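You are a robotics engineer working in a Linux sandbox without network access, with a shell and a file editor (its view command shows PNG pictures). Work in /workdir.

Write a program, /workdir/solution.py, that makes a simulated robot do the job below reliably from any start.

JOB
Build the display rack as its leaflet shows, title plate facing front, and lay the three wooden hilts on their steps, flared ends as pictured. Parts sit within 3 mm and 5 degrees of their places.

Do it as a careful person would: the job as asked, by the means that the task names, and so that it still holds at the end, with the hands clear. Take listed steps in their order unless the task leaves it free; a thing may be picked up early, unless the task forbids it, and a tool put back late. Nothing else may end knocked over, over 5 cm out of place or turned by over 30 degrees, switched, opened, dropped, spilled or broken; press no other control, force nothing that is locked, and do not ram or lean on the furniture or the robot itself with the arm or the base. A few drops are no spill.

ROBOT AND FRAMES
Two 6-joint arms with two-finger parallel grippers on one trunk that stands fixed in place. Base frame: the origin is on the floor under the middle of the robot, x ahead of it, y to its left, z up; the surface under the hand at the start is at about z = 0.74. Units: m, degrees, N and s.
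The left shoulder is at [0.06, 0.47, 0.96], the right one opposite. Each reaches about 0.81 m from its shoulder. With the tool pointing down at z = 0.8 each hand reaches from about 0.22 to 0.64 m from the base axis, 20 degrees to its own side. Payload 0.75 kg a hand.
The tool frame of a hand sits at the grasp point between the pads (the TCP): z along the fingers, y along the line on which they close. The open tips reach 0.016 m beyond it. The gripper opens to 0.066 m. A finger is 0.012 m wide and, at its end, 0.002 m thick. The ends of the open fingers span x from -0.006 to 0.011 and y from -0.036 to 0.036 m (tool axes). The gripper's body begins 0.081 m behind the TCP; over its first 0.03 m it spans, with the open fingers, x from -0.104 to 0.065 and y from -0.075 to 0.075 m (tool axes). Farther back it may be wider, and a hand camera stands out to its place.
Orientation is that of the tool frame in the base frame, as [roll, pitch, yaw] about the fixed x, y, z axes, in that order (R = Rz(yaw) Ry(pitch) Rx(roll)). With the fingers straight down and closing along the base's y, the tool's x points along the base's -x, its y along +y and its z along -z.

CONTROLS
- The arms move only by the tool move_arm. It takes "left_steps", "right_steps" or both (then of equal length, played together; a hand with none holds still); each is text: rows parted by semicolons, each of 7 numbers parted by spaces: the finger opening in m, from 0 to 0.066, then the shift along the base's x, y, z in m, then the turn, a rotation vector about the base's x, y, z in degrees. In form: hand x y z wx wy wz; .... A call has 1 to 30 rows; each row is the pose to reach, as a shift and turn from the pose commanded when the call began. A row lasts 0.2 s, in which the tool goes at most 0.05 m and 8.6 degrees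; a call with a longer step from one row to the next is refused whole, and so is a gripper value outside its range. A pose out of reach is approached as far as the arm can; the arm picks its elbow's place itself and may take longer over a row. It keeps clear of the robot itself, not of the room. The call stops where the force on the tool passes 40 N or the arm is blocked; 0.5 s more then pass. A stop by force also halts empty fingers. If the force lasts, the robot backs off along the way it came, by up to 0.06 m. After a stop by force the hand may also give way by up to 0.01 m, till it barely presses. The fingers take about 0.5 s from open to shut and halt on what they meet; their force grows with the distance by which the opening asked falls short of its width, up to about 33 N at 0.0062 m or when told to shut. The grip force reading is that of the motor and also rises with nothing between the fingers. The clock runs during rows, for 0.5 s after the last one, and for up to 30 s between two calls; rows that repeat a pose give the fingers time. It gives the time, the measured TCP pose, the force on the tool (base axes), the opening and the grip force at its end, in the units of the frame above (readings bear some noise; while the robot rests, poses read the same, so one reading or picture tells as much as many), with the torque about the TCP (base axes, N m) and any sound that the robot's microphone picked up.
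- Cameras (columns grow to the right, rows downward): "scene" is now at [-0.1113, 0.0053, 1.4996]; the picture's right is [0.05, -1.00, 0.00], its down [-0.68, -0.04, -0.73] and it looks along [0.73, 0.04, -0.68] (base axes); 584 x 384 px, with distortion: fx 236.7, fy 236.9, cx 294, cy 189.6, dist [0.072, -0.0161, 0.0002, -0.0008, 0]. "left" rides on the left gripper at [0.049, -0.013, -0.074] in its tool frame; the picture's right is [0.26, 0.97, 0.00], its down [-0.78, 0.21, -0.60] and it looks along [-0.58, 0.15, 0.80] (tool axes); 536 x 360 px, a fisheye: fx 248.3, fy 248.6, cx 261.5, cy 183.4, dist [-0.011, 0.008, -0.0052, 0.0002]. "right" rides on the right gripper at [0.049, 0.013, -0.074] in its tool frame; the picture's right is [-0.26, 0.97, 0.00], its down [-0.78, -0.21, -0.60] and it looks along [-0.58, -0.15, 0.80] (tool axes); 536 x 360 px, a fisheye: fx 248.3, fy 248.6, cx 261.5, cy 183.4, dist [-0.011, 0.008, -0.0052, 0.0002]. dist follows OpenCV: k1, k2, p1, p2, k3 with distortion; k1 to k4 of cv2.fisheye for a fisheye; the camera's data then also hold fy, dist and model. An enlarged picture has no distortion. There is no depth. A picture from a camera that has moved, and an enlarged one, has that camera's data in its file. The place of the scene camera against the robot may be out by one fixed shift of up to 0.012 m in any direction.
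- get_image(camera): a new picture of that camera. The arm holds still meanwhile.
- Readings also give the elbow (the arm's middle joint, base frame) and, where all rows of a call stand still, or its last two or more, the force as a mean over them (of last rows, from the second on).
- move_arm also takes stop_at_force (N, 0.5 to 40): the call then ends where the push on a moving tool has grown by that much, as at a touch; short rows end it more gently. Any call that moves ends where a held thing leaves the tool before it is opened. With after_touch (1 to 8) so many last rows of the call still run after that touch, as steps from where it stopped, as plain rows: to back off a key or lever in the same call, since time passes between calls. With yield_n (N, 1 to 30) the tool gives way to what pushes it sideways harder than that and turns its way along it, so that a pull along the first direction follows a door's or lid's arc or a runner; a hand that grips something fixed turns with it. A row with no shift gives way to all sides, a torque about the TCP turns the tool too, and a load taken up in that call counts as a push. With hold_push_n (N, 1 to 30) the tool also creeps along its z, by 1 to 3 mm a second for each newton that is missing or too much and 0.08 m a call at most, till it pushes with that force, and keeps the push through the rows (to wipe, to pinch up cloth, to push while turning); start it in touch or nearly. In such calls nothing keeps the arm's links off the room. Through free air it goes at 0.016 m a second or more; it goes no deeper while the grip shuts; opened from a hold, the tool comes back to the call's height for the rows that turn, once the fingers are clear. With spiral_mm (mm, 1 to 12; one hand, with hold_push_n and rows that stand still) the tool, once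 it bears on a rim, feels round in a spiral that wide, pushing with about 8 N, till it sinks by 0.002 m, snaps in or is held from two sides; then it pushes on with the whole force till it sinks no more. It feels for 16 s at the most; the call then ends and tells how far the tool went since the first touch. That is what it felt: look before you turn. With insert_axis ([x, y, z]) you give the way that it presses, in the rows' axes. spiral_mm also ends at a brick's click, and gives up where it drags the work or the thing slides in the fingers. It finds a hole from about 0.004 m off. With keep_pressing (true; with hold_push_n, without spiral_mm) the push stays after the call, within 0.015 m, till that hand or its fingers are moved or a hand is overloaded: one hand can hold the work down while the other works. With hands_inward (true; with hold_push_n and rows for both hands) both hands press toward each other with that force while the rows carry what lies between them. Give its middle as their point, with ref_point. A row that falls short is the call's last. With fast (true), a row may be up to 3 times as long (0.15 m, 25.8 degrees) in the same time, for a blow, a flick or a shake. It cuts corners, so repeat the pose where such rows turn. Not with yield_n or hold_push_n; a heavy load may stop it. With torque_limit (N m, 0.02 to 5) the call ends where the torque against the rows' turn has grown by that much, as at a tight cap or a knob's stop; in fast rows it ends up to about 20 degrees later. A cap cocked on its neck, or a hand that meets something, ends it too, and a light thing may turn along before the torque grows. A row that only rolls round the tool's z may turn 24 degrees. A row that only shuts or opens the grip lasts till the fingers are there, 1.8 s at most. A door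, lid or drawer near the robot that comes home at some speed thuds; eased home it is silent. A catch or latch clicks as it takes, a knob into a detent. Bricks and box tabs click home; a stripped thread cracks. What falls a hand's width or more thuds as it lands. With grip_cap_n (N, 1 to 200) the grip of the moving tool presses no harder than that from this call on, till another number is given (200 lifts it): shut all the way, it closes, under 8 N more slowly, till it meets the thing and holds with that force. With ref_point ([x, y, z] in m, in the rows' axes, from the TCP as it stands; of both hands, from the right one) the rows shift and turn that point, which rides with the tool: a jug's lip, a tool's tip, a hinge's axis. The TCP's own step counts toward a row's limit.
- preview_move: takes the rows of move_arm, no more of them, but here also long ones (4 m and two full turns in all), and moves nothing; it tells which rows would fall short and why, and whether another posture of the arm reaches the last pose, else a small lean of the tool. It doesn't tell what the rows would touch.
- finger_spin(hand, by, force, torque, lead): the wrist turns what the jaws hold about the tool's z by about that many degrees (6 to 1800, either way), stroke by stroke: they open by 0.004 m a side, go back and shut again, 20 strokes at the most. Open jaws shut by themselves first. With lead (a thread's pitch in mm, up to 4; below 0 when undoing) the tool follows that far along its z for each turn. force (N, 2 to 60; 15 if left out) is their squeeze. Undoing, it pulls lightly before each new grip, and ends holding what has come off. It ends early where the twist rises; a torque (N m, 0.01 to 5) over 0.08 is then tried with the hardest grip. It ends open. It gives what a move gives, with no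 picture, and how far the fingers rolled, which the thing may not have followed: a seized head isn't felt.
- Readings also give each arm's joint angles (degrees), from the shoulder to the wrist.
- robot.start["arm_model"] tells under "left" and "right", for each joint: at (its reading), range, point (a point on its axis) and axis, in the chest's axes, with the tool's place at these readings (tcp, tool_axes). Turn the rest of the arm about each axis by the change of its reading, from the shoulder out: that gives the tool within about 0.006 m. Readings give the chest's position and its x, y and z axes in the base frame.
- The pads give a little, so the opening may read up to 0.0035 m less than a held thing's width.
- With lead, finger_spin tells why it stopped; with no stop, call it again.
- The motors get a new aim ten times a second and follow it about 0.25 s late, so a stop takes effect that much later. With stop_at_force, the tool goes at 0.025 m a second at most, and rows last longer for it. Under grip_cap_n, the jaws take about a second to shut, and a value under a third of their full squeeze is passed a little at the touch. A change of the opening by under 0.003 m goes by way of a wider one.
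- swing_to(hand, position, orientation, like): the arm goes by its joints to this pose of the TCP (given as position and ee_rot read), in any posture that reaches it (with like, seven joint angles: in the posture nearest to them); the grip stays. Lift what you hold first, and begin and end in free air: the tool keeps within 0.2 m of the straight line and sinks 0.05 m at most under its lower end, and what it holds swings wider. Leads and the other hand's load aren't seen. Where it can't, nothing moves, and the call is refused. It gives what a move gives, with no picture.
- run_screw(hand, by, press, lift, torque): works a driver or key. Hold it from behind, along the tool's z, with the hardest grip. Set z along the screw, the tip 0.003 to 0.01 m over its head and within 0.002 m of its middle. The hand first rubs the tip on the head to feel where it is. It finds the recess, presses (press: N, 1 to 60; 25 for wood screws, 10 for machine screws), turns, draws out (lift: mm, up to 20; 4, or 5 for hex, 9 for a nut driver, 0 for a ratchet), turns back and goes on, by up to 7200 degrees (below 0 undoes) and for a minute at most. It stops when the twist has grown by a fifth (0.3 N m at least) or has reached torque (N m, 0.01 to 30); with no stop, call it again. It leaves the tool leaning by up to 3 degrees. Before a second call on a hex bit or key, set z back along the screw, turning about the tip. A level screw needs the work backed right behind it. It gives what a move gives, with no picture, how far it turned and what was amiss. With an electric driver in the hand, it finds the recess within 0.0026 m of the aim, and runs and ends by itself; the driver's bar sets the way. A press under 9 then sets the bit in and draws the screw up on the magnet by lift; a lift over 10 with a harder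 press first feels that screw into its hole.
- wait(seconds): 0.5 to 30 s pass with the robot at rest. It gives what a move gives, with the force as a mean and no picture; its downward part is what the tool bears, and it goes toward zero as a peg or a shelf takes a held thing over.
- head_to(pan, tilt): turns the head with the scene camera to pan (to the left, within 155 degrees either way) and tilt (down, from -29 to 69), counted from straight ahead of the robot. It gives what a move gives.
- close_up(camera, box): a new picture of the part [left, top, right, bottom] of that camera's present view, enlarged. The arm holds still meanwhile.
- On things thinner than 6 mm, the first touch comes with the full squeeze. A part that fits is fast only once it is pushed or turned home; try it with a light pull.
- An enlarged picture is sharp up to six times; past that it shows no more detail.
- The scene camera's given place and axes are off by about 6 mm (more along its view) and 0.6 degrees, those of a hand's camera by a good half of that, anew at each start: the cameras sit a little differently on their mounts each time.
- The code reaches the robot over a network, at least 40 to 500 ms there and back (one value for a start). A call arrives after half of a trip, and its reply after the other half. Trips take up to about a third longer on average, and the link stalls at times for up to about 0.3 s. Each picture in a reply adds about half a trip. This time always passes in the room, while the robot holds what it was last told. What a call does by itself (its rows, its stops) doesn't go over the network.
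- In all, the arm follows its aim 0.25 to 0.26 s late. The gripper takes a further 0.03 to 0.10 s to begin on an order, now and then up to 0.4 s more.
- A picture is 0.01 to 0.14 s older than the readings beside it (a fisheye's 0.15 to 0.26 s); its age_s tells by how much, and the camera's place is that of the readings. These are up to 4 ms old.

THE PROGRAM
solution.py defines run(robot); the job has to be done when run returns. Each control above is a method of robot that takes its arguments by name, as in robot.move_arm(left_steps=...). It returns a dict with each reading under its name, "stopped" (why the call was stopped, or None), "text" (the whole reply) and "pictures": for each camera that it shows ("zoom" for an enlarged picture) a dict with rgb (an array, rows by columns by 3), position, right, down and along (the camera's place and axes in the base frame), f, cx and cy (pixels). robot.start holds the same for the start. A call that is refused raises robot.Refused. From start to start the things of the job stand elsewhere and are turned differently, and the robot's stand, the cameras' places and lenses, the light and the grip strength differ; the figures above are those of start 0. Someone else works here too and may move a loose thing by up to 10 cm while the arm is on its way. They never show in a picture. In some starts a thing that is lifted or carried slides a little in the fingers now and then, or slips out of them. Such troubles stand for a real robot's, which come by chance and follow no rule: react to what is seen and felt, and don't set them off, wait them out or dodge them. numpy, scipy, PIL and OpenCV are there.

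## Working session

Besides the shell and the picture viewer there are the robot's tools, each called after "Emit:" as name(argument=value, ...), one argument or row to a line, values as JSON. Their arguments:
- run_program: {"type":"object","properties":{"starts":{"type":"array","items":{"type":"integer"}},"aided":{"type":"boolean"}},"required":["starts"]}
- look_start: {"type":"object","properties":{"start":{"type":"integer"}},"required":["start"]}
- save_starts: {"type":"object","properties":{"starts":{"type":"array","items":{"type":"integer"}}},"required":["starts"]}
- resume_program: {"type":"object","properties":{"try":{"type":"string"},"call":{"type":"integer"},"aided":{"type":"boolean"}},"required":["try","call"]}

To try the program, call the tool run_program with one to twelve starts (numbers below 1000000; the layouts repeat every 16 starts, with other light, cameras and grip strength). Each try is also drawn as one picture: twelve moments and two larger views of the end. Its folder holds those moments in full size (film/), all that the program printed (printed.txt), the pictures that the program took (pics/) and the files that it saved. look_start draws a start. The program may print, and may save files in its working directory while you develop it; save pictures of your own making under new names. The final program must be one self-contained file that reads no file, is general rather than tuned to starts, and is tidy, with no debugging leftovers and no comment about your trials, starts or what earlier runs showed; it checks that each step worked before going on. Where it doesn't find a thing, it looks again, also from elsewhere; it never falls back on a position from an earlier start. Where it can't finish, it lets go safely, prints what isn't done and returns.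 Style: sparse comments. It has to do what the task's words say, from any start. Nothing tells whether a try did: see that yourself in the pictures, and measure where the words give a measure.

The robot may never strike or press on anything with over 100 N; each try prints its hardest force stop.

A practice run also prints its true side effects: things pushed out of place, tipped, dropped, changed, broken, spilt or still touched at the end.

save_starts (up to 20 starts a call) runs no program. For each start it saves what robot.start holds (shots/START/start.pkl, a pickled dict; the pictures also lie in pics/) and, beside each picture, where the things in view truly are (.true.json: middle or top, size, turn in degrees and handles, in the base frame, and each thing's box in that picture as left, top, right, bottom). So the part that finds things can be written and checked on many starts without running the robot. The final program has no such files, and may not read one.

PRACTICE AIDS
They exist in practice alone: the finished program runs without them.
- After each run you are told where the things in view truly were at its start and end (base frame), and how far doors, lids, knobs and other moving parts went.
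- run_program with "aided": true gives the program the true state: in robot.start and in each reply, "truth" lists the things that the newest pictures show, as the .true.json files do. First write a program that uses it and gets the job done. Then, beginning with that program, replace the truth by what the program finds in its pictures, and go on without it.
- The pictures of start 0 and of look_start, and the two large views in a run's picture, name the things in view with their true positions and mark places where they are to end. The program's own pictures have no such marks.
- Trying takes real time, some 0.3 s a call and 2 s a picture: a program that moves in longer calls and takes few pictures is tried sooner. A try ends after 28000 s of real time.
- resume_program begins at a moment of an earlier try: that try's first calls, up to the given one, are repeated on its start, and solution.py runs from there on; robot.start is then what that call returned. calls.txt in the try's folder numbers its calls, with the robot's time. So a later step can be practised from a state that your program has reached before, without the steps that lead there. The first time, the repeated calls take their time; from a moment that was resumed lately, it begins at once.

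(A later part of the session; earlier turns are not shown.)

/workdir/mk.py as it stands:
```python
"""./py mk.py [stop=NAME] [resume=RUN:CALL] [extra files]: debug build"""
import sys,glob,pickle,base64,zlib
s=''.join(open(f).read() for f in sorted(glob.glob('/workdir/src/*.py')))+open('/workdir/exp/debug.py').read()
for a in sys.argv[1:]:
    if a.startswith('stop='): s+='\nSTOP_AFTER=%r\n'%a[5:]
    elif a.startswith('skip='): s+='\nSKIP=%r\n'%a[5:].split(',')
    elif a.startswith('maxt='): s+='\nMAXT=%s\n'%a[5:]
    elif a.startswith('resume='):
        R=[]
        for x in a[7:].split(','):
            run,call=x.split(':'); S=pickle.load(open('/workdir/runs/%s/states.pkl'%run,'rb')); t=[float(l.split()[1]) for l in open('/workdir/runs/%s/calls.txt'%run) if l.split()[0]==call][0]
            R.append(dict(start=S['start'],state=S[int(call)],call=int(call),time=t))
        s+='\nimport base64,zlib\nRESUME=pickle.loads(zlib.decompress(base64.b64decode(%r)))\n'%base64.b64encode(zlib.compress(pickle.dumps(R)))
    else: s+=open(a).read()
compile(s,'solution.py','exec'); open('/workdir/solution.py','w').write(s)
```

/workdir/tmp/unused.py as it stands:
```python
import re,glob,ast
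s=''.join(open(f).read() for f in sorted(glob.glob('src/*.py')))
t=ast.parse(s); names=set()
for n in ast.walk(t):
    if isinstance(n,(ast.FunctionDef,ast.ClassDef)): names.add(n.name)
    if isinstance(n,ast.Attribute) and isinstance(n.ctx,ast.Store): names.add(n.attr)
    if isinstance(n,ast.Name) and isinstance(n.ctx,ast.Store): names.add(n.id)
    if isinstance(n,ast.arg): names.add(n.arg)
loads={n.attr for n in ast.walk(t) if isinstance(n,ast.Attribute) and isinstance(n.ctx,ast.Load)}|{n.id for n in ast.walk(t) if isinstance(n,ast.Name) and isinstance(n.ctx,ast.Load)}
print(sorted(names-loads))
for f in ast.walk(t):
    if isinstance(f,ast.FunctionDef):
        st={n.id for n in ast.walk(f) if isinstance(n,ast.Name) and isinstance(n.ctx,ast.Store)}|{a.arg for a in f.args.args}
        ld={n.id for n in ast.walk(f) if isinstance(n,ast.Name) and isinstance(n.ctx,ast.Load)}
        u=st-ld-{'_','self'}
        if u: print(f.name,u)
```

```bash
cd /workdir && ./py tmp/unused.py; awk 'length>120{print FILENAME": "FNR}' src/*.py; wc -l src/*.py; diff -ru tmp/src_before_j src | head -300
```

```text
['_', '__len__', 'run']
stage {'parts'}
bars {'T'}
met {'slack', 'part'}
   304 src/a_geom.py
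   283 src/b_vision.py
    75 src/c_kin.py
   136 src/d_parts.py
   354 src/e_arm.py
   122 src/f_kinds.py
   263 src/g_find.py
   411 src/h_plan.py
   589 src/i_job.py
  2537 total
diff -ru tmp/src_before_j/f_kinds.py src/f_kinds.py
--- tmp/src_before_j/f_kinds.py	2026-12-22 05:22:30.816174551 +0000
+++ src/f_kinds.py	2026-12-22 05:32:17.957296944 +0000
@@ -3,10 +3,10 @@
 # ---------------------------------------------------------------- sorts of parts
 
 class Grasp:
-    """The tool's pose in a part's frame."""
+    """The tool's pose in a part's frame. One that is askew becomes the square one if the part turns in the fingers."""
 
-    def __init__(self, T, width, cost=0.0):
-        self.T, self.width, self.cost = T, width, cost
+    def __init__(self, T, width, cost=0.0, square=None):
+        self.T, self.width, self.cost, self.square = T, width, cost, square or self
         self.opening = min(width + 14, WIDEST)
 
     def turned(self, S):
@@ -16,6 +16,10 @@
         return [finger for mm in distances for finger in fingers_at(backed(self.T, mm), self.opening)]
 
 
+def pinching(point, R, depth):
+    return pose(point, R) @ at(-TIP[0], 0, depth - TIP[2])
+
+
 def backed(T, mm):
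     return T @ at(0, 0, -mm)
 
@@ -42,9 +46,9 @@
     def grasps(self):
         found, own, turns = [], Obstacles(self.shape.solids), np.array(self.turns)
         for (point, axis, width, depth, cost), flip, k in itertools.product(self.pinches, SIDES, range(24)):
-            z = rot(axis, 15 * k) @ np.roll(axis, 1)
+            z = rot(axis, 15 * k) @ align(np.round(axis), axis) @ np.roll(np.round(axis), 1)
             R = np.c_[np.cross(flip * axis, z), flip * axis, z]
-            T = pose(np.array(point) * MM, R) @ at(-TIP[0], 0, depth - TIP[2])
+            T = pinching(np.array(point) * MM, R, depth)
             sight = unit(self.centre - apply(T, nominal_mount(0)[:3, 3]))
             grasp = Grasp(T, width, cost + 6 * max(abs(sight @ self.blind) - 0.6, 0))
             hand = fingers_at(T, width + 2) + grasp.open_fingers(12) + [(T, PALM_SHAPES[1])]
@@ -101,9 +105,10 @@
                     ((50, 0, 72), EX, 50, 4, 3.0), ((-52, 0, 15), EZ, 30, 4, 3.0)],
                    [at(57.5, y, 16) for y in (215, 285)])
     flips = about(EZ, 2) + [rot(EX, 180), rot(EY, 180)]
+    across = [(EY, 24, 3, 0), (EZ, 13.6, 3, 0.5)] + [(rot(EX, 15 * s) @ EY, 25.2, 0.5, 12) for s in SIDES]
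     rail = Kind("rail", 1, rail_shape(), (-0.4, 0.4, 0.33, 0.02), flips, [-EZ, EY],
-                [((s, 0, 0), axis, width, 3, cost + (s / 90) ** 2) for s in (0, 28, 42, 60, 78, 104)
-                 for axis, width, cost in ((EY, 24, 0), (EZ, 13.6, 0.5))], [at(112.5, -305, 16.8, 90)])
+                [((s, 0, 0), axis, width, depth, cost + (s / 90) ** 2) for s in (0, 28, 42, 60, 78, 104)
+                 for axis, width, depth, cost in across], [at(112.5, -305, 16.8, 90)])
     peg = Kind("peg", 2, peg_shape(), black, about(EZ, 24), [-EZ, (1, 0, 0.09), EZ],
                [((0, 0, 53), EY, 14.8, 4, 0), ((0, 0, 36.5), EY, 11.3, 4, 0), ((0, 0, 22.5), EY, 20.8, 4, 1.5),
                 ((0, 0, 10), EY, 7.2, 3, 0.8)])
diff -ru tmp/src_before_j/g_find.py src/g_find.py
--- tmp/src_before_j/g_find.py	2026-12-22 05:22:30.816234472 +0000
+++ src/g_find.py	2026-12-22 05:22:30.884033126 +0000
@@ -77,7 +77,7 @@
 
 
 FLAT, TUMBLED, FALLEN = spread([2, 2, 0.4], [0.4, 0.4, 5]), spread(5, 7), spread([3, 7, 3], 4)
-AREA = np.array([[-0.27, -0.56], [0.3, 0.54]])
+AREA = np.array([[-0.27, -0.56], [0.33, 0.54]])
 
 
 class Part(Frame):
diff -ru tmp/src_before_j/h_plan.py src/h_plan.py
--- tmp/src_before_j/h_plan.py	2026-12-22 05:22:30.816365093 +0000
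+++ src/h_plan.py	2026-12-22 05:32:17.959379649 +0000
@@ -27,6 +27,9 @@
     def stage(self, parts):
         return self
 
+    def expect_hosts(self):
+        return [host.expect(host.play) for host in self.hosts]
+
     def bars(self, T):
         """Whether a tool that ends up there would have had to pass through something."""
         return False
@@ -67,6 +70,16 @@
         return distance < (2.3 + slack) * MM and between(part.world[:3, 2], self.world[:3, 2]) < 4
 
 
+class Hole(Goal):
+    """A peg's place in the rail. The rail slides, and its ends and holes look much alike a little farther on."""
+
+    def expect_hosts(self):
+        rail, tie = self.host.part, self.host
+        short = tie.short(rail)
+        rail.T = shifted(rail.T, tie.way * (short - np.clip(short, -MM, MM)))
+        return super().expect_hosts()
+
+
 class Cradle(Goal):
     """A hilt's place in two saddles, which leave it free only along its length."""
 
@@ -166,7 +179,7 @@
     for goal in uprights:
         goal.play = spread(0.3, [1.2, 0.2, 0.2])
     tie = Tie(rail, base, uprights)
-    pegs = [Goal(names[j] + " peg", peg, tie, at(j * RAIL_HOLE, 0, 6.8 - 20.2), 20.2) for j in SIDES]
+    pegs = [Hole(names[j] + " peg", peg, tie, at(j * RAIL_HOLE, 0, 6.8 - 20.2), 20.2) for j in SIDES]
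     saddles = [Goal("%s saddle of step %d" % (names[j], 3 - k), saddle, host, at(x, 0, z), 10.3, (0, 0, -10.3))
                for j, host in zip(SIDES, uprights) for k, (x, z) in enumerate(STEPS[::-1])]
     title = Goal("title plate", plate, base, at(PLATE_X, 0, PLINTH_TOP - PLATE_DEPTH), PLATE_DEPTH)
@@ -350,6 +363,33 @@
         _, arm, part, grasp, S, _ = best[1] or last_resort
         return arm, part, grasp.turned(S)
 
+    def snatch(self, parts):
+        """The same with a grasp that is askew, which reaches farther."""
+        options, angles = [], ((30, 38, 45, 52, 60), range(-56, 57, 8), (0, 180))
+        for part, S, (point, axis, width, depth, cost) in itertools.product(parts, self.kind.turns, self.kind.pinches):
+            X, back = part.world @ S, inv(part.world)
+            place, axis = apply(X, np.array(point) * MM), X[:3, :3] @ axis
+            for arm, tilt, swing, roll in itertools.product(self.arms.values(), *angles) if abs(axis[2]) < 0.13 else ():
+                x, y, _ = place - apply(arm.base, arm.chain.shoulder)
+                R = rot(EZ, np.degrees(np.arctan2(y, x)) + swing) @ rot(EY, -tilt) @ DOWN @ rot(EZ, roll)
+                T, turn = pinching(place, R, depth), align(R[:, 1], axis * np.sign(axis @ R[:, 1]))
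+                if angle(turn) < 50:
+                    low = cost + strain(arm, T) + (angle(turn) / 20) ** 2 + 3 * max((T @ arm.mount)[2, 2] + 0.3, 0)
+                    square = Grasp(back @ pinching(place, turn @ R, depth), width)
+                    options.append((low + part.repeats(back @ T), (arm, part, T, square)))
+
+        def exact(low, option, _):
+            arm, part, T, square = option
+            own = Obstacles(solids_of([(part.world, part.shape)]))
+            for width in np.arange(square.width + 2, WIDEST - 7, 2):
+                grasp = Grasp(inv(part.world) @ T, width, square=square)
+                if own.clearance(fingers_at(T, width) + fingers_at(backed(T, 12), grasp.opening), MM, 0) > 0:
+                    cost = (width - square.width) / 4 + self.crowding(arm, self.bench.obstacles([part]), T, grasp)
+                    return low + cost, (arm, part, grasp)
+            return NEVER, None
+
+        return cheapest(options, exact, most=400)[1]
+
     def prod(self, end, way, travel):
         """An arm, the turn of its tool and the corner of its shut fingertips with which to push this point along."""
         corners, options = np.array([(x, y, TIP[2]) for x in (7.9, -1.8) for y in (-1.8, 1.8)]) * MM, []
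diff -ru tmp/src_before_j/i_job.py src/i_job.py
--- tmp/src_before_j/i_job.py	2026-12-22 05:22:30.816501520 +0000
+++ src/i_job.py	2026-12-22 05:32:17.958699959 +0000
@@ -78,7 +78,7 @@
         landmarks = [t for t in bench.things if t not in parts]
         if goal:
             views.append(bench.close_up(goal.focus, self.silhouette(*self.arms.values())))
-            free += [bench.head] + [host.expect(host.play) for host in goal.hosts]
+            free += [bench.head] + goal.expect_hosts()
         if goal and other.resting:
             view = other.picture(goal.focus)
             if self.locate(other, view, landmarks):
@@ -223,8 +223,9 @@
         if gap(arm.tool.world, T)[0] > 1.5 * MM:
             arm.inch(arm.tool.world[:3, 3], [T[:3, 3]], T[:3, 2])
         arm.grip(0)
-        if not max(EMPTY, 0.85 * grasp.width - 2) < arm.width < grasp.width + 1.4:
+        if not max(EMPTY, 0.85 * grasp.square.width - 2) < arm.width < grasp.width + 1.4:
             self.miss(arm, part, grasp)
+        grasp = grasp.square if arm.width < grasp.square.width + 1.4 else grasp
         between_fingers = inv(arm.tool.world) @ T
         part.parent, part.T = arm.camera, arm.tool.T @ pose(between_fingers[:3, 3] * [1, 0, 1]) @ inv(grasp.T)
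         arm.held = part
@@ -474,11 +475,7 @@
             part = parts[0]
             self.let_go(arm) if arm else self.push_home(goal, part)
         elif arm is None:
-            plan = Planner(self.bench, self.arms, goal).fetch(parts)
-            if plan is None:
-                self.bench.forget(parts)
-                raise Trouble("no hand gets at the %s" % goal.kind.name)
-            return self.pick(*plan, goal)
+            return self.fetch(goal, parts)
         else:
             part = arm.held
             if not goal.engaged(part) and not self.ready(arm, goal):
@@ -489,6 +486,17 @@
             self.inspect(goal, part)
         self.judge(goal, part)
 
+    def fetch(self, goal, parts):
+        planner = Planner(self.bench, self.arms, goal)
+        plan = planner.fetch(parts) or planner.snatch(parts)
+        if plan is None:
+            self.bench.forget(parts)
+            raise Trouble("no hand gets at the %s" % goal.kind.name)
+        self.pick(*plan, goal)
+        arm, part, grasp = plan
+        if arm.held and grasp.square is not grasp and (arm.width > grasp.square.width + 1.4 or part.merit < 0.55):
+            self.put_down(arm, goal)
+
     def judge(self, goal, part, slack=0.0):
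         if part.merit < 0.4:
             self.bench.parts.remove(part)
@@ -527,6 +535,8 @@
                 if shaken:
                     self.recover(goal, troubles % 2 == 0)
                     shaken = False
+                    if isinstance(goal, Hole) and troubles % 2 == 0:
+                        self.review(goal.host)
                 if len(self.bench.loose(goal.kind)) < known:
                     self.search(goal)
                 parts = self.bench.loose(goal.kind)
@@ -537,7 +547,7 @@
             except Trouble as trouble:
                 print("%s: %s" % (goal.name, trouble))
                 troubles, shaken = troubles + 1, True
-                if troubles > 6:
+                if troubles > 6 or goal.host.part is None:
                     break
         raise Trouble("the %s isn't in place" % goal.name)
 
```

```bash
cd /workdir && time (SMOKE=1 timeout 560 ./py tmp/sim.py 0 2>&1 | tail -40)
```

```text
== layout 0
right upright    12.3s  34 L[tilt 30 az   -0 camz -0.4 bend 95 w19 p[ 8  0 37]] -> tilt 30 az   -0 camz -0.4 bend 0.64 wrist 1.06 room 30.0
left upright      7.0s  32 L[tilt 15 az   -0 camz -0.6 bend 89 w19 p[ 8  0 37]] -> tilt 15 az   -0 camz -0.6 bend 1.19 wrist 0.90 room 30.0
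rail             14.6s 113 R[tilt 30 az   58 camz -0.4 bend 75 w24 p[28  0  0]] -> tilt 28 az   90 camz -0.4 bend 0.70 wrist 1.04 room 10.3 R[tilt 28 az   90 camz -0.4 bend 49 w24 p[-60   0   0]] -> tilt 30 az   90 camz -0.4 bend 0.79 wrist 0.99 room 19.3
right peg        23.6s  95 L[tilt 45 az   72 camz -1.0 bend 101 w15 p[ 0  1 52]] R[tilt 71 az   29 camz -0.3 bend 99 w11 p[ 0 -1 36]] -> tilt 60 az   90 camz -0.9 bend 1.06 wrist 0.90 room 5.8
left peg          8.8s  48 L[tilt 45 az   92 camz -1.0 bend 102 w11 p[ 0  1 36]] -> tilt 45 az  -90 camz -1.0 bend 1.27 wrist 0.93 room 5.0
right saddle 3   10.5s  42 L[tilt  1 az  -91 camz -0.8 bend 98 w16 p[-14   0   7]] -> tilt 30 az   -0 camz -1.0 bend 0.41 wrist 1.23 room 3.0
right saddle 2   12.4s  46 L[tilt 30 az -160 camz -1.0 bend 87 w16 p[14  0  7]] -> tilt 30 az   -0 camz -1.0 bend 0.76 wrist 1.07 room 3.1
right saddle 1   11.8s  42 L[tilt 15 az  149 camz -0.9 bend 68 w16 p[-14   0   7]] -> tilt 15 az   -0 camz -0.9 bend 0.76 wrist 1.15 room 3.1
left saddle 3    11.5s  40 L[tilt 15 az    2 camz -0.6 bend 82 w42 p[ 0  0 10]] -> tilt 15 az  -90 camz -0.6 bend 0.83 wrist 1.23 room 5.0
left saddle 2    11.7s  39 L[tilt 12 az  173 camz -0.7 bend 115 w16 p[14  0  7]] -> tilt 15 az   -0 camz -0.6 bend 1.14 wrist 0.98 room 3.0
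left saddle 1    12.5s  38 L[tilt 30 az    5 camz -1.0 bend 67 w16 p[-14   0   7]] -> tilt 30 az   -0 camz -1.0 bend 1.63 wrist 0.64 room 3.0
title plate      11.7s  39 L[tilt  0 az  -62 camz -0.8 bend 77 w3 p[ 0  0 20]] -> tilt  0 az   16 camz -0.8 bend 1.11 wrist 1.08 room 9.0
cream hilt       12.7s  41 R[tilt 30 az   90 camz -1.0 bend 105 w33 p[ 5  0 -6]] -> tilt 33 az   66 camz -0.9 bend 1.00 wrist 0.58 room 12.6
red hilt         12.8s  28 R[tilt 30 az   90 camz -1.0 bend 87 w33 p[ 5  0 -6]] -> tilt 33 az   66 camz -0.9 bend 0.74 wrist 0.77 room 10.7
brown hilt       12.7s  28 R[tilt 45 az   90 camz -1.0 bend 124 w33 p[ 4  0 -7]] -> tilt 47 az   75 camz -0.9 bend 0.64 wrist 0.74 room 7.4
review []
sim 731.3000000000004 calls <function Wrap.__getattr__.<locals>.f at 0x7ff0ac62e700> looks <function Wrap.__getattr__.<locals>.f at 0x7ff0ac6ed9e0>
real	3m9.031s
user	3m6.062s
sys	0m1.147s
```

```bash
cd /workdir && (STOP=rail timeout 500 ./py tmp/sim.py 1 3 5 2>&1 | grep -v upright | cut -c1-330) & (cd /workdir; STOP=rail timeout 500 ./py tmp/sim.py 7 8 10 13 2>&1 | grep -v upright | cut -c1-330); wait
```

```text
== layout 7
rail             10.8s 113 R[tilt 30 az   90 camz -0.4 bend 66 w24 p[28  0  0]] -> tilt 28 az   90 camz -0.4 bend 1.10 wrist 0.94 room 10.3 R[tilt 13 az   90 camz -0.6 bend 59 w24 p[-60   0   0]] -> tilt 15 az   90 camz -0.6 bend 0.98 wrist 1.07 room 15.2
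review []
sim 248.49999999999983 calls 125 looks 43
== layout 8
rail             10.5s 112 R[tilt 30 az   90 camz -0.4 bend 63 w24 p[28  0  0]] -> tilt 28 az   90 camz -0.4 bend 0.70 wrist 1.04 room 10.3 R[tilt 28 az   90 camz -0.4 bend 49 w24 p[-60   0   0]] -> tilt 30 az   90 camz -0.4 bend 0.79 wrist 0.99 room 19.3
review []
sim 202.09999999999985 calls 111 looks 39
== layout 10
rail             11.7s 121 R[tilt 15 az  -56 camz -0.6 bend 48 w24 p[-28   0   0]] -> tilt 13 az   90 camz -0.6 bend 0.67 wrist 1.22 room 5.2 R[tilt 28 az   90 camz -0.4 bend 60 w24 p[-60   0   0]] -> tilt 30 az   90 camz -0.4 bend 1.00 wrist 0.94 room 19.3
review []
sim 212.69999999999982 calls 112 looks 39
== layout 13
rail             12.4s 117 R[tilt 15 az    3 camz -0.6 bend 58 w24 p[-42   0   0]] -> tilt 13 az   90 camz -0.6 bend 0.75 wrist 1.18 room 16.6 R[tilt 28 az   90 camz -0.4 bend 60 w24 p[-60   0   0]] -> tilt 30 az   90 camz -0.4 bend 1.00 wrist 0.94 room 19.3
review []
sim 207.29999999999984 calls 111 looks 39
== layout 1
rail             16.0s 121 R[tilt 30 az  -44 camz -0.4 bend 69 w24 p[-42   0   0]] -> tilt 28 az   90 camz -0.4 bend 0.98 wrist 0.96 room 23.1 R[tilt 28 az   90 camz -0.4 bend 60 w24 p[-60   0   0]] -> tilt 30 az   90 camz -0.4 bend 1.00 wrist 0.94 room 19.3
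review []
sim 210.69999999999982 calls 112 looks 39
== layout 3
rail             20.0s 109 R[tilt 45 az   86 camz -0.2 bend 31 w24 p[-78   0   0]] -> tilt 43 az   90 camz -0.2 bend 0.48 wrist 1.19 room 30.0 R[tilt 43 az   90 camz -0.2 bend 34 w24 p[-104    0    0]] -> tilt 45 az   90 camz -0.2 bend 0.53 wrist 1.17 room 30.0
review []
sim 243.8999999999998 calls 125 looks 43
== layout 5
rail             15.5s 113 R[tilt 30 az   90 camz -0.4 bend 65 w24 p[28  0  0]] -> tilt 28 az   90 camz -0.4 bend 1.23 wrist 0.93 room 10.3 R[tilt 13 az   90 camz -0.6 bend 67 w24 p[-60   0   0]] -> tilt 15 az   90 camz -0.6 bend 1.13 wrist 1.02 room 15.2
review []
sim 252.4999999999998 calls 126 looks 43
```

```bash
cd /workdir && cat src/i_job.py
```

```text
# ---------------------------------------------------------------- the job

STILL = spread([0.45, 0.3, 0.45], [0.6, 0.9, 0.6])
SNUG = spread([1.5, 0.5, 1.5], [1.2, 3, 1.2])
SLID = spread([6, 0.6, 6], [2, 13, 2])


class Job:
    def __init__(self, robot):
        self.robot, self.bench = robot, Bench(robot)
        self.arms = {}
        for side in SIDES:
            Arm(robot, side, self.arms)
        self.goals = leaflet(self.bench.kinds, self.bench.plinth)

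    # -- getting about

    def obstacles(self, arm):
        other = self.arms[-arm.side]
        return self.bench.obstacles([arm.held], other.body(other.q))

    def go(self, arm, T, opening=None):
        q = arm.solve(T, margin=0.0)
        if q is None:
            raise Trouble("the %s arm doesn't reach that far" % arm.name)
        arm.follow(arm.route(q, self.obstacles(arm), opening), opening=opening)

    def park(self, arm):
        if not arm.resting:
            arm.follow(arm.route(arm.rest, self.obstacles(arm)))

    def move_by(self, arm, *shifts, **options):
        """Takes the first of these shifts that the arm can make."""
        for shift in shifts:
            T = shifted(arm.tool.world, shift)
            if arm.line(T) is not None:
                return arm.glide(T, **options)

    def stand_off(self, arm, T, opening):
        """A pose behind a grasp from which the hand can look before it is near anything."""
        obstacles, poses = self.obstacles(arm), [backed(T, mm) for mm in (BACK_OFF, 60, 80, 100, 30)]
        poses = [P for P in poses if arm.line(P, T) is not None] or [T]
        return max(poses, key=lambda P: obstacles.clearance(arm.hand(P, opening), 15 * MM))

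    def withdraw(self, arm):
        back = -arm.tool.world[:3, 2]
        self.move_by(arm, back * BACK_OFF * MM, back * 25 * MM, 30 * MM * EZ, touching=True)

    # -- seeing

    def silhouette(self, *arms):
        return [Frame(T, shape=shape, grow=2 * MM) for arm in arms
                for T, shape in arm.hand(arm.tool.world, arm.width) + arm.limbs(arm.q)]

    def locate(self, arm, view, landmarks):
        """Fits a hand's camera to things that stand still."""
        doubt = arm.doubt
        view.bystanders = arm.fingers + self.silhouette(self.arms[-arm.side])
        for arm.doubt in (doubt, 9 * doubt):
            arm.predict()
            fit = Fit([view], landmarks, self.bench.blockers, [arm.camera])
            if np.sqrt(np.diag(arm.expected)[:3].max()) * view.f[0] > 0.37:
                fit.search()
            quality, count = fit.refine().quality()
            if quality > 0.45:
                return True
            if count < 150:
                break
        arm.doubt = doubt
        arm.predict()
        return False

    def look(self, arm, parts=(), goal=None):
        """Fits the cameras and the parts within their priors. At a goal the head and the idle hand look too."""
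        bench, other, views, free, located = self.bench, self.arms[-arm.side], [], list(parts), []
        landmarks = [t for t in bench.things if t not in parts]
        if goal:
            views.append(bench.close_up(goal.focus, self.silhouette(*self.arms.values())))
            free += [bench.head] + goal.expect_hosts()
        if goal and other.resting:
            view = other.picture(goal.focus)
            if self.locate(other, view, landmarks):
                views, located = views + [view], [other]
        views.insert(0, arm.picture(goal.focus if goal and arm.resting else None))
        located += [arm] * self.locate(arm, views[0], landmarks)
        for part in parts:
            Fit(views, [part], bench.blockers, [part]).search(3, 800)
        fit = Fit(views, bench.things, bench.blockers, [a.camera for a in located] + free).refine()
        for a in located:
            a.learn()
        for view in views:
            bench.balance([view])
        for part in parts:
            part.rate(fit)
        return fit

    def look_at_held(self, arm, goal=None):
        """Takes the part to sit in the fingers as it did, unless another pose fits clearly better."""
        part, start = arm.held, arm.held.T
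        grip = inv(arm.tool.T @ pose(TIP * MM)) @ start
        views = self.look(arm, [part.expect(carried(STILL, grip))], goal).views
        best = part.merit, part.T
        for sigma, doubt, enough, count in ((SNUG, 0.03, 0.72, 800), (SLID, 0.06, 0.6, 3000)):
            if best[0] < enough:
                part.expect(carried(sigma, grip), start)
                part.rate(Fit(views, [part], self.bench.blockers, [part]).search(4, count).refine())
                best = (part.merit, part.T) if part.merit > best[0] + doubt else best
        part.merit, part.T = best

    def stand_back(self):
        for arm in self.arms.values():
            self.park(arm)

    def inspect(self, goal, part):
        """Looks at a part near its seat with the hands out of the way."""
        self.stand_back()
        self.look(self.arms[1], [part.loosen(spread(3, 3))], goal)

    def survey(self, kinds):
        self.stand_back()
        views = self.bench.photograph(self.silhouette(*self.arms.values()))
        self.bench.hunt(kinds, views)
        return views

    def get_bearings(self):
        for arm in self.arms.values():
            arm.follow([arm.rest])
        base = self.bench.find_kit()
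        for arm in self.arms.values():
            arm.base = base
            arm.place(arm.q)
        self.survey(self.bench.kinds)
        for arm in self.arms.values():
            arm.overlook(np.array([10, -40 * arm.side, 80]) * MM)
            for x, y, yaw, tilt in ((-0.12, 0.2, 0, 5), (-0.06, 0.26, 80, 20), (-0.1, 0.13, -80, -20)):
                T = pose([x, y * arm.side, 0.2], rot(EZ, yaw * arm.side) @ rot(EY, -tilt) @ DOWN)
                if arm.solve(T) is not None:
                    self.go(arm, T)
                    view = self.look(arm).views[0]
                    if arm.mount_quality < 0.85:
                        arm.calibrate(view)
            self.park(arm)

    def search(self, goal):
        """Looks for parts: from the head, also in the seat into which one may have fallen, then with the hands."""
        bench, kind = self.bench, goal.kind
        views = self.survey([kind])
        bench.adopt([bench.examine(kind, goal.world, views, FALLEN)], 0.55)
        if not bench.loose(kind):
            bench.hunt([kind], views, thorough=True, enough=0.55)
        spots = grid((-0.26, -0.5), (0.24, 0.52), 0.17)
        for spot in sorted(spots, key=lambda p: np.linalg.norm(p[:2] - kind.last_seen[:2])):
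            if bench.loose(kind):
                return
            for arm in sorted(self.arms.values(), key=lambda a: -a.side * spot[1]):
                T = self.vantage(arm, spot)
                if T is not None:
                    self.park(self.arms[-arm.side])
                    self.go(arm, T, WIDEST)
                    bench.hunt([kind], self.look(arm).views, spot[:2] + [[-0.11], [0.11]], thorough=True, enough=0.55)
                    break
        if not bench.loose(kind):
            raise Trouble("no %s is to be found" % kind.name)

    def vantage(self, arm, spot, distance=0.25):
        """A pose of the tool from which the camera looks down on the spot."""
        options, obstacles = [], self.obstacles(arm)
        for yaw, lean in itertools.product(range(0, 360, 30), (-40, -20, 0, 20)):
            R = rot(EZ, yaw) @ rot(EX, 180 + lean)
            T = pose(spot, R) @ pose(-distance * unit([0, -0.25, 1])) @ arm.tool.T
            options.append((0.3 * strain(arm, T) + ((lean + 14) / 25) ** 2, T))

        def exact(low, T, _):
            return (low if obstacles.clearance(arm.body(arm.solve(T, margin=0.02), WIDEST)) > 25 * MM else NEVER), T

        return cheapest(options, exact)[1]

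    def sight(self, arm, part):
        """Whether a loose part still lies as it did. If not, the view is searched for it."""
        bench, before = self.bench, part.world
        views = self.look(arm, [part.loosen(spread(2.5, 2.5))]).views
        if part.merit < 0.6:
            bench.parts.remove(part)
            again = bench.examine(part.kind, before, views, TUMBLED)
            if again.merit > part.merit + 0.04:
                part.T, part.merit = again.T, again.merit
            count, reach = len(bench.parts), 0.015 if part.merit > 0.48 else 0.12
            bench.hunt([part.kind], views, part.centre[:2] + [[-reach], [reach]], True, max(0.55, part.merit + 0.07))
            if any(p.near(part, part.kind.radius) for p in bench.parts[count:]):
                return False
            if part.merit < 0.45 or not bench.missing(part.kind):
                bench.forget([part])
                return False
            bench.parts.append(part)
        distance, turn = gap(before @ pose(part.kind.centre), part.world @ pose(part.kind.centre))
        return distance < 8 * MM and turn < 10

    # -- taking and giving

    def approach(self, arm, part, grasp):
        """Gets onto the line of the grasp, goes nearer along it and looks again."""
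        T = part.world @ grasp.T
        x, y, z = apply(inv(T), arm.tool.world[:3, 3]) / MM
        if np.hypot(x, y) > 4:
            arm.glide(backed(T, max(-z, 20)))
        arm.glide(backed(T, 20))
        self.look(arm, [part.loosen(spread(0.8, 0.7))])
        if part.merit < 0.35:
            self.miss(arm, part, grasp)

    def miss(self, arm, part, grasp):
        part.misses.append(grasp.T)
        arm.grip(grasp.opening)
        self.withdraw(arm)
        raise Trouble("the %s wasn't caught" % part.name)

    def close_on(self, arm, part, grasp):
        for back in (9, 3, 0):
            arm.glide(backed(part.world @ grasp.T, back), rest=back == 0)
        T = part.world @ grasp.T
        if gap(arm.tool.world, T)[0] > 1.5 * MM:
            arm.inch(arm.tool.world[:3, 3], [T[:3, 3]], T[:3, 2])
        arm.grip(0)
        if not max(EMPTY, 0.85 * grasp.square.width - 2) < arm.width < grasp.width + 1.4:
            self.miss(arm, part, grasp)
        grasp = grasp.square if arm.width < grasp.square.width + 1.4 else grasp
        between_fingers = inv(arm.tool.world) @ T
        part.parent, part.T = arm.camera, arm.tool.T @ pose(between_fingers[:3, 3] * [1, 0, 1]) @ inv(grasp.T)
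        arm.held = part

    def pick(self, arm, part, grasp, goal):
        engaged = goal.engaged(part)
        self.park(self.arms[-arm.side])
        part.kind.last_seen = part.centre
        self.go(arm, self.stand_off(arm, part.world @ grasp.T, grasp.opening), grasp.opening)
        if not self.sight(arm, part):
            return
        self.approach(arm, part, grasp)
        self.close_on(arm, part, grasp)
        if not engaged:
            self.move_by(arm, 22 * MM * EZ, 12 * MM * EZ, speed=0.25, touching=True)
            self.move_by(arm, 50 * MM * EZ, 25 * MM * EZ)
        self.look_at_held(arm, goal if engaged else None)

    def let_go(self, arm, by=10):
        part, arm.held = arm.held, None
        if part.parent is arm.camera:
            part.attach(None)
        arm.relax()
        arm.grip(min(arm.width + by, WIDEST))
        self.withdraw(arm)

    def hand_over(self, giver, X, grasp):
        taker, part = self.arms[-giver.side], giver.held
        self.park(taker)
        self.go(giver, giver.tool_for(X))
        self.look_at_held(giver)
        self.go(taker, self.stand_off(taker, part.world @ grasp.T, grasp.opening), grasp.opening)
        self.look(taker, [part.loosen(spread(1, 0.7))])
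        self.approach(taker, part, grasp)
        self.close_on(taker, part, grasp)
        self.let_go(giver, 14)
        self.park(giver)
        self.look_at_held(taker)

    def put_down(self, arm, goal):
        """Lays what the hand holds on a free spot, turned much as it is needed, to be found and taken anew."""
        part, kind, obstacles = arm.held, arm.held.kind, self.obstacles(arm)
        shoulder, options = apply(arm.base, arm.chain.shoulder), []
        for down, yaw in itertools.product(kind.downs[:2], range(0, 360, 30)):
            down = min((part.world[:3, :3] @ S[:3, :3] @ unit(down) for S in kind.turns), key=lambda d: d[2])
            R = align(down, -EZ) @ part.world[:3, :3]
            rest = kind.resting(rot(EZ, yaw + np.degrees(np.arctan2(R[0, 1], R[1, 1]))) @ R)
            turn = min(gap(rest @ S, goal.world)[1] for S in kind.turns) / 30 + between(down, -EZ) / 60
            for spot in grid((-0.17, -0.43), (0.3, 0.41), 0.04):
                X = shifted(rest, spot + 3 * MM * EZ)
                far = (np.linalg.norm((spot - shoulder)[:2]) - 0.44) / 0.08
                body = [(shifted(X, 7 * MM * EZ), kind.shape)]
                if abs(far) < 3 and obstacles.clearance(body, 5 * MM, 4 * MM) > 4 * MM:
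                    effort = sum(strain(arm, arm.tool_for(shifted(X, up * EZ))) for up in (0, 0.05))
                    options.append((turn + far ** 2 + effort, X))

        def exact(cost, X, _):
            body = arm.hand(arm.tool_for(X), arm.width + 10) + [(shifted(X, 7 * MM * EZ), part.shape)]
            return cost + 3 * tight(obstacles, body), X

        X = cheapest(options, exact, most=300)[1]
        if X is not None:
            self.go(arm, arm.tool_for(shifted(X, 0.05 * EZ)))
            arm.glide(arm.tool_for(shifted(X, -3 * MM * EZ)), 0.25, touching=True)
        self.let_go(arm)
        self.bench.parts.remove(part)
        part.kind.last_seen = part.centre

    # -- setting in

    def slant(self, arm, goal):
        """A sideways drift for the approach that keeps the big joints turning one way and the part clear."""
        q, obstacles = arm.solve(arm.tool_for(goal.before(0)), margin=0.0), self.obstacles(arm)
        if q is None:
            raise Trouble("the %s arm doesn't reach the place" % arm.name)
        rates = np.linalg.inv(arm.motion(q, apply(goal.before(0), goal.nose)))[:3, :3]

        def worth(u):
            margin = np.abs(rates @ (goal.way - u)) / np.linalg.norm(np.cross(rates, goal.way), axis=1)
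            X = goal.before(14, 14 * MM * u)
            room = obstacles.clearance([(X, goal.kind.shape)] + arm.hand(arm.tool_for(X), arm.width), 5 * MM)
            return min(margin.min(), 0.2) + 0.08 * room / MM

        return max((0.22 * rot(goal.way, a) @ EX for a in range(0, 360, 30)), key=worth)

    def stir(self, arm, goal, due):
        ring = [goal.across(60 * k) * goal.catch * (0.4 + k / 14) for k in range(13)]
        moves = [goal.before(0, r) @ inv(goal.before(0)) for r in ring]
        arm.stir(apply(arm.held.world, goal.nose), due, goal.way, moves)

    def enter(self, arm, goal, bias):
        """Brings the nose into the hole, stirring it where it bears on the rim."""
        part, way = arm.held, goal.way
        u = self.slant(arm, goal) * goal.leaves
        for attempt in range(9):
            aim = bias + goal.across(137.5 * attempt) * 0.75 * np.sqrt(max(attempt - 1, 0))

            def stop(mm):
                return goal.before(mm, (aim + u * max(mm - 1, 0)) * MM)

            def lag():
                return (due - apply(part.world, goal.nose)) @ way / MM

            arm.glide(arm.tool_for(stop(goal.lead_in)), touching=True)
            arm.glide(arm.tool_for(stop(7.5)), 0.15, rest=1, touching=not goal.leaves)
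            self.look_at_held(arm, goal)
            if part.merit < 0.35:
                raise Trouble("the %s can't be seen in the fingers" % part.name)
            nose = apply(part.world, goal.nose)
            if gap(part.world, stop(7.5))[1] > goal.skew:
                continue
            for stage in ([4.5], [2]):
                targets = [apply(stop(mm), goal.nose) for mm in stage]
                due = arm.inch(nose, targets if goal.leaves else [nose + way * (way @ (targets[0] - nose))], way)
                nose = due + 0.55 * (apply(part.world, goal.nose) - due)
            if np.linalg.norm(np.cross(nose - targets[0], way)) > goal.catch:
                continue
            aside = (nose - targets[0]) * (not goal.leaves)
            for stage in goal.probes:
                nose = due = arm.inch(nose, [apply(stop(mm), goal.nose) + aside for mm in stage], way)
                if lag() > goal.give:
                    self.stir(arm, goal, due)
                if lag() > goal.give:
                    break
            else:
                return
        raise Trouble("the %s doesn't go in" % part.name)

    def press_home(self, arm, goal):
        for push, near in ((4, 1.5), (6, 2), (8, 3)):
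            shift = goal.way * (goal.error(arm.held.world)[0] + push) * MM
            due = apply(arm.held.world, goal.nose) + shift
            self.move_by(arm, shift, speed=0.1, touching=True)
            if push > 4:
                self.stir(arm, goal, due)
            arm.relax()
            self.look_at_held(arm, goal)
            short = goal.error(arm.held.world)[0]
            if short < near:
                return short > -3
        return False

    def slide_home(self, arm, goal):
        """Keeps the fingers on the line through the windows. Where the rail binds, it eases off and tries higher."""
        part, way, binds, fresh = arm.held, goal.way, 0, 0
        for _ in range(30):
            if fresh <= 0 or goal.error(part.world)[0] < 8:
                self.look_at_held(arm, goal)
                fresh = 3
            short = goal.error(part.world)[0]
            if abs(short) < goal.tolerance:
                return True
            local = apply(inv(part.world), apply(arm.tool.world, TIP * MM)) * EX
            held, line = apply(part.world, local), apply(goal.world, local) - way * short * MM
            step = way * np.clip(short, -12, 12) * MM
            target = held + 0.6 * (line + EZ * (0, 2, -1, 3.5)[binds] * MM - held)
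            due = arm.inch(held, [target + step * s for s in (0.5, 1)], way)
            fresh -= 1
            if (due - apply(part.world, local)) @ unit(step) > 4 * MM:
                binds, fresh = binds + 1, 0
                arm.relax()
                self.move_by(arm, -3 * MM * unit(step), speed=0.15, touching=True)
                if binds > 3:
                    break
        raise Trouble("the rail binds")

    def push_home(self, goal, part):
        """Pushes the rail along with shut fingertips: held fast, it would bind between the two windows."""
        sign, extra = np.sign(goal.short(part)), 0.0
        way = goal.way * sign

        def end():
            return goal.ends(part)[int(sign < 0)]

        def touching(point):
            return pose(point - R @ tip, R)

        arm, R, tip = Planner(self.bench, self.arms, goal).prod(end(), way, abs(goal.short(part)))
        self.park(self.arms[-arm.side])
        self.go(arm, touching(end() - 20 * MM * way), 0)
        self.look(arm, [part.loosen(spread(1, 0.5))], goal)
        arm.glide(touching(end() - 6 * MM * way))
        self.look(arm, [part.loosen(spread(1, 0.5))], goal)
        for _ in range(18):
            rest = sign * goal.short(part)
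            if rest < 0.5 * MM or goal.stage([part]) is not goal:
                break
            step = min(rest - 2.5 * MM, 12 * MM) if rest > 5 * MM else rest - 0.2 * MM
            target = end() + way * (step + extra)
            arm.glide(touching(target - 2 * MM * way), 0.12, touching=True)
            if rest < 5 * MM:
                for share in (0.6, 1):
                    point = apply(arm.tool.world, tip)
                    arm.inch(point, [point + share * way * (way @ (target - point))], way)
            reached = apply(arm.tool.world, tip)
            part.T = shifted(part.T, way * max(way @ (reached - end()) - extra, 0))
            arm.glide(touching(reached - 5 * MM * way), 0.15, touching=True)
            self.look(arm, [part.loosen(spread([0.5, 2, 0.5], 0.4))], goal)
            extra = np.clip(way @ (reached - end()), -2 * MM, 3 * MM)
        self.withdraw(arm)
        arm.grip(30)

    def insert(self, arm, goal):
        part, bias = arm.held, np.zeros(3)
        for _ in range(3):
            if goal.error(part.world)[0] > goal.depth - 3:
                self.enter(arm, goal, bias)
            if (self.press_home if goal.firm else self.slide_home)(arm, goal):
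                return
            # A long tenon that leans has one end in its slot and the other on the rim.
            lean = np.cross(goal.way, logr(part.world[:3, :3] @ goal.world[:3, :3].T))
            bias = bias + unit(lean) * (part.kind.radius > 0.04 and np.linalg.norm(lean) > 0.05)
            arm.glide(arm.tool_for(goal.before(8)), touching=True)
        raise Trouble("the %s jams" % part.name)

    def lay(self, arm, goal):
        """Centres the hilt and lowers it till it all but lies in its saddles: under a push it would slide along."""
        part = arm.held
        for attempt in range(10):
            if not attempt or gap(part.world, goal.world)[1] > goal.skew:
                arm.glide(arm.tool_for(goal.before(0)), 0.3, rest=1, touching=True)
            else:
                arm.inch(part.world[:3, 3], [goal.before(2 - goal.depth)[:3, 3]], goal.way)
            self.look_at_held(arm, goal)
            short, aside = goal.error(part.world)
            if short < 3 and (np.abs(aside) < [2, 0.9, 1]).all():
                return
        if short > 6:
            raise Trouble("the %s doesn't come down on its saddles" % part.name)

    def set_in(self, arm, goal):
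        part = arm.held
        if not goal.engaged(part):
            high = arm.tool_for(goal.before(35))
            self.go(arm, high if arm.solve(high) is not None else arm.tool_for(goal.before(20)))
            self.look_at_held(arm, goal)
        (self.lay if isinstance(goal, Cradle) else self.insert)(arm, goal)
        self.let_go(arm)
        self.look(arm, [part.loosen(spread(1.2, 1.2))], goal)

    # -- the steps

    def advance(self, goal):
        """Does what comes next for this goal."""
        arm, parts = next((a for a in self.arms.values() if a.held), None), self.bench.loose(goal.kind)
        if isinstance(goal, Tie):
            part = parts[0]
            self.let_go(arm) if arm else self.push_home(goal, part)
        elif arm is None:
            return self.fetch(goal, parts)
        else:
            part = arm.held
            if not goal.engaged(part) and not self.ready(arm, goal):
                return
            self.park(self.arms[-arm.side])
            self.set_in(arm, goal)
        if part.merit < 0.4:
            self.inspect(goal, part)
        self.judge(goal, part)

    def fetch(self, goal, parts):
        planner = Planner(self.bench, self.arms, goal)
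        plan = planner.fetch(parts) or planner.snatch(parts)
        if plan is None:
            self.bench.forget(parts)
            raise Trouble("no hand gets at the %s" % goal.kind.name)
        self.pick(*plan, goal)
        arm, part, grasp = plan
        if arm.held and grasp.square is not grasp and (arm.width > grasp.square.width + 1.4 or part.merit < 0.55):
            self.put_down(arm, goal)

    def judge(self, goal, part, slack=0.0):
        if part.merit < 0.4:
            self.bench.parts.remove(part)
        elif goal.met(part, slack):
            goal.book(part)

    def ready(self, arm, goal):
        """Whether the grasp will do for the goal. If not, the part changes hands or is laid down."""
        part, planner = arm.held, Planner(self.bench, self.arms, goal)
        grasp = Grasp(inv(part.world) @ arm.tool.world, arm.width + 1)
        plan = planner.onward(arm, grasp, 1)[1]
        plan = planner.onward(arm, grasp, 2)[1] if plan is None else plan
        if plan is None:
            self.put_down(arm, goal)
        elif isinstance(plan, tuple):
            self.hand_over(arm, *plan)
        else:
            part.T = part.T @ inv(plan)
            return True

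    def recover(self, goal, give_up):
        """Forgets a part that has slipped out. Giving up, the hand parts with what it holds."""
        for arm in self.arms.values():
            if arm.held and arm.width < EMPTY:
                arm.held.kind.last_seen = arm.held.centre
                self.bench.parts.remove(arm.held)
                arm.held = None
                arm.grip(30)
            if arm.held and give_up:
                self.let_go(arm) if goal.engaged(arm.held) else self.put_down(arm, goal)

    def achieve(self, goal):
        troubles, shaken, known = 0, False, 1
        for _ in range(25):
            try:
                if shaken:
                    self.recover(goal, troubles % 2 == 0)
                    shaken = False
                    if isinstance(goal, Hole) and troubles % 2 == 0:
                        self.review(goal.host)
                if len(self.bench.loose(goal.kind)) < known:
                    self.search(goal)
                parts = self.bench.loose(goal.kind)
                known = len(parts)
                self.advance(goal.stage(parts))
                if goal.part:
                    return
            except Trouble as trouble:
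                print("%s: %s" % (goal.name, trouble))
                troubles, shaken = troubles + 1, True
                if troubles > 6 or goal.host.part is None:
                    break
        raise Trouble("the %s isn't in place" % goal.name)

    def work(self):
        self.get_bearings()
        for goal in self.goals:
            self.achieve(goal)
        for goal in self.goals:
            if isinstance(goal, Cradle):
                self.review(goal)

    def review(self, goal):
        """Sees that a part is still in its place, and puts it back if it isn't."""
        part = goal.reopen()
        self.inspect(goal, part)
        self.judge(goal, part, 0.7)
        if not goal.part:
            self.achieve(goal)

    def retire(self):
        """Lays down whatever is still held and takes the hands away."""
        for goal in [g for g in self.goals if g.part is None][:1] * 2:
            with contextlib.suppress(Trouble):
                self.recover(goal, True)
        for arm in self.arms.values():
            with contextlib.suppress(Trouble):
                if arm.held:
                    self.let_go(arm)
                self.park(arm)


def run(robot):
    job = Job(robot)
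    try:
        job.work()
        print("The rack is built.")
    except (Trouble, robot.Refused, ValueError, LookupError) as trouble:
        print("Stopped: %s. Not done: %s." % (trouble, ", ".join(g.name for g in job.goals if g.part is None)))
    job.retire()
```

```bash
cd /workdir && cp -r src tmp/src_before_k && ./py mk.py maxt=3 && wc -l solution.py && ls runs | tail -5 && df -h /workdir | tail -1
```

```text
2705 solution.py
027_start60
028_start49
028_start50
028_start54
028_start55
/dev/vda        252G  4.7G   77G   6% /
```

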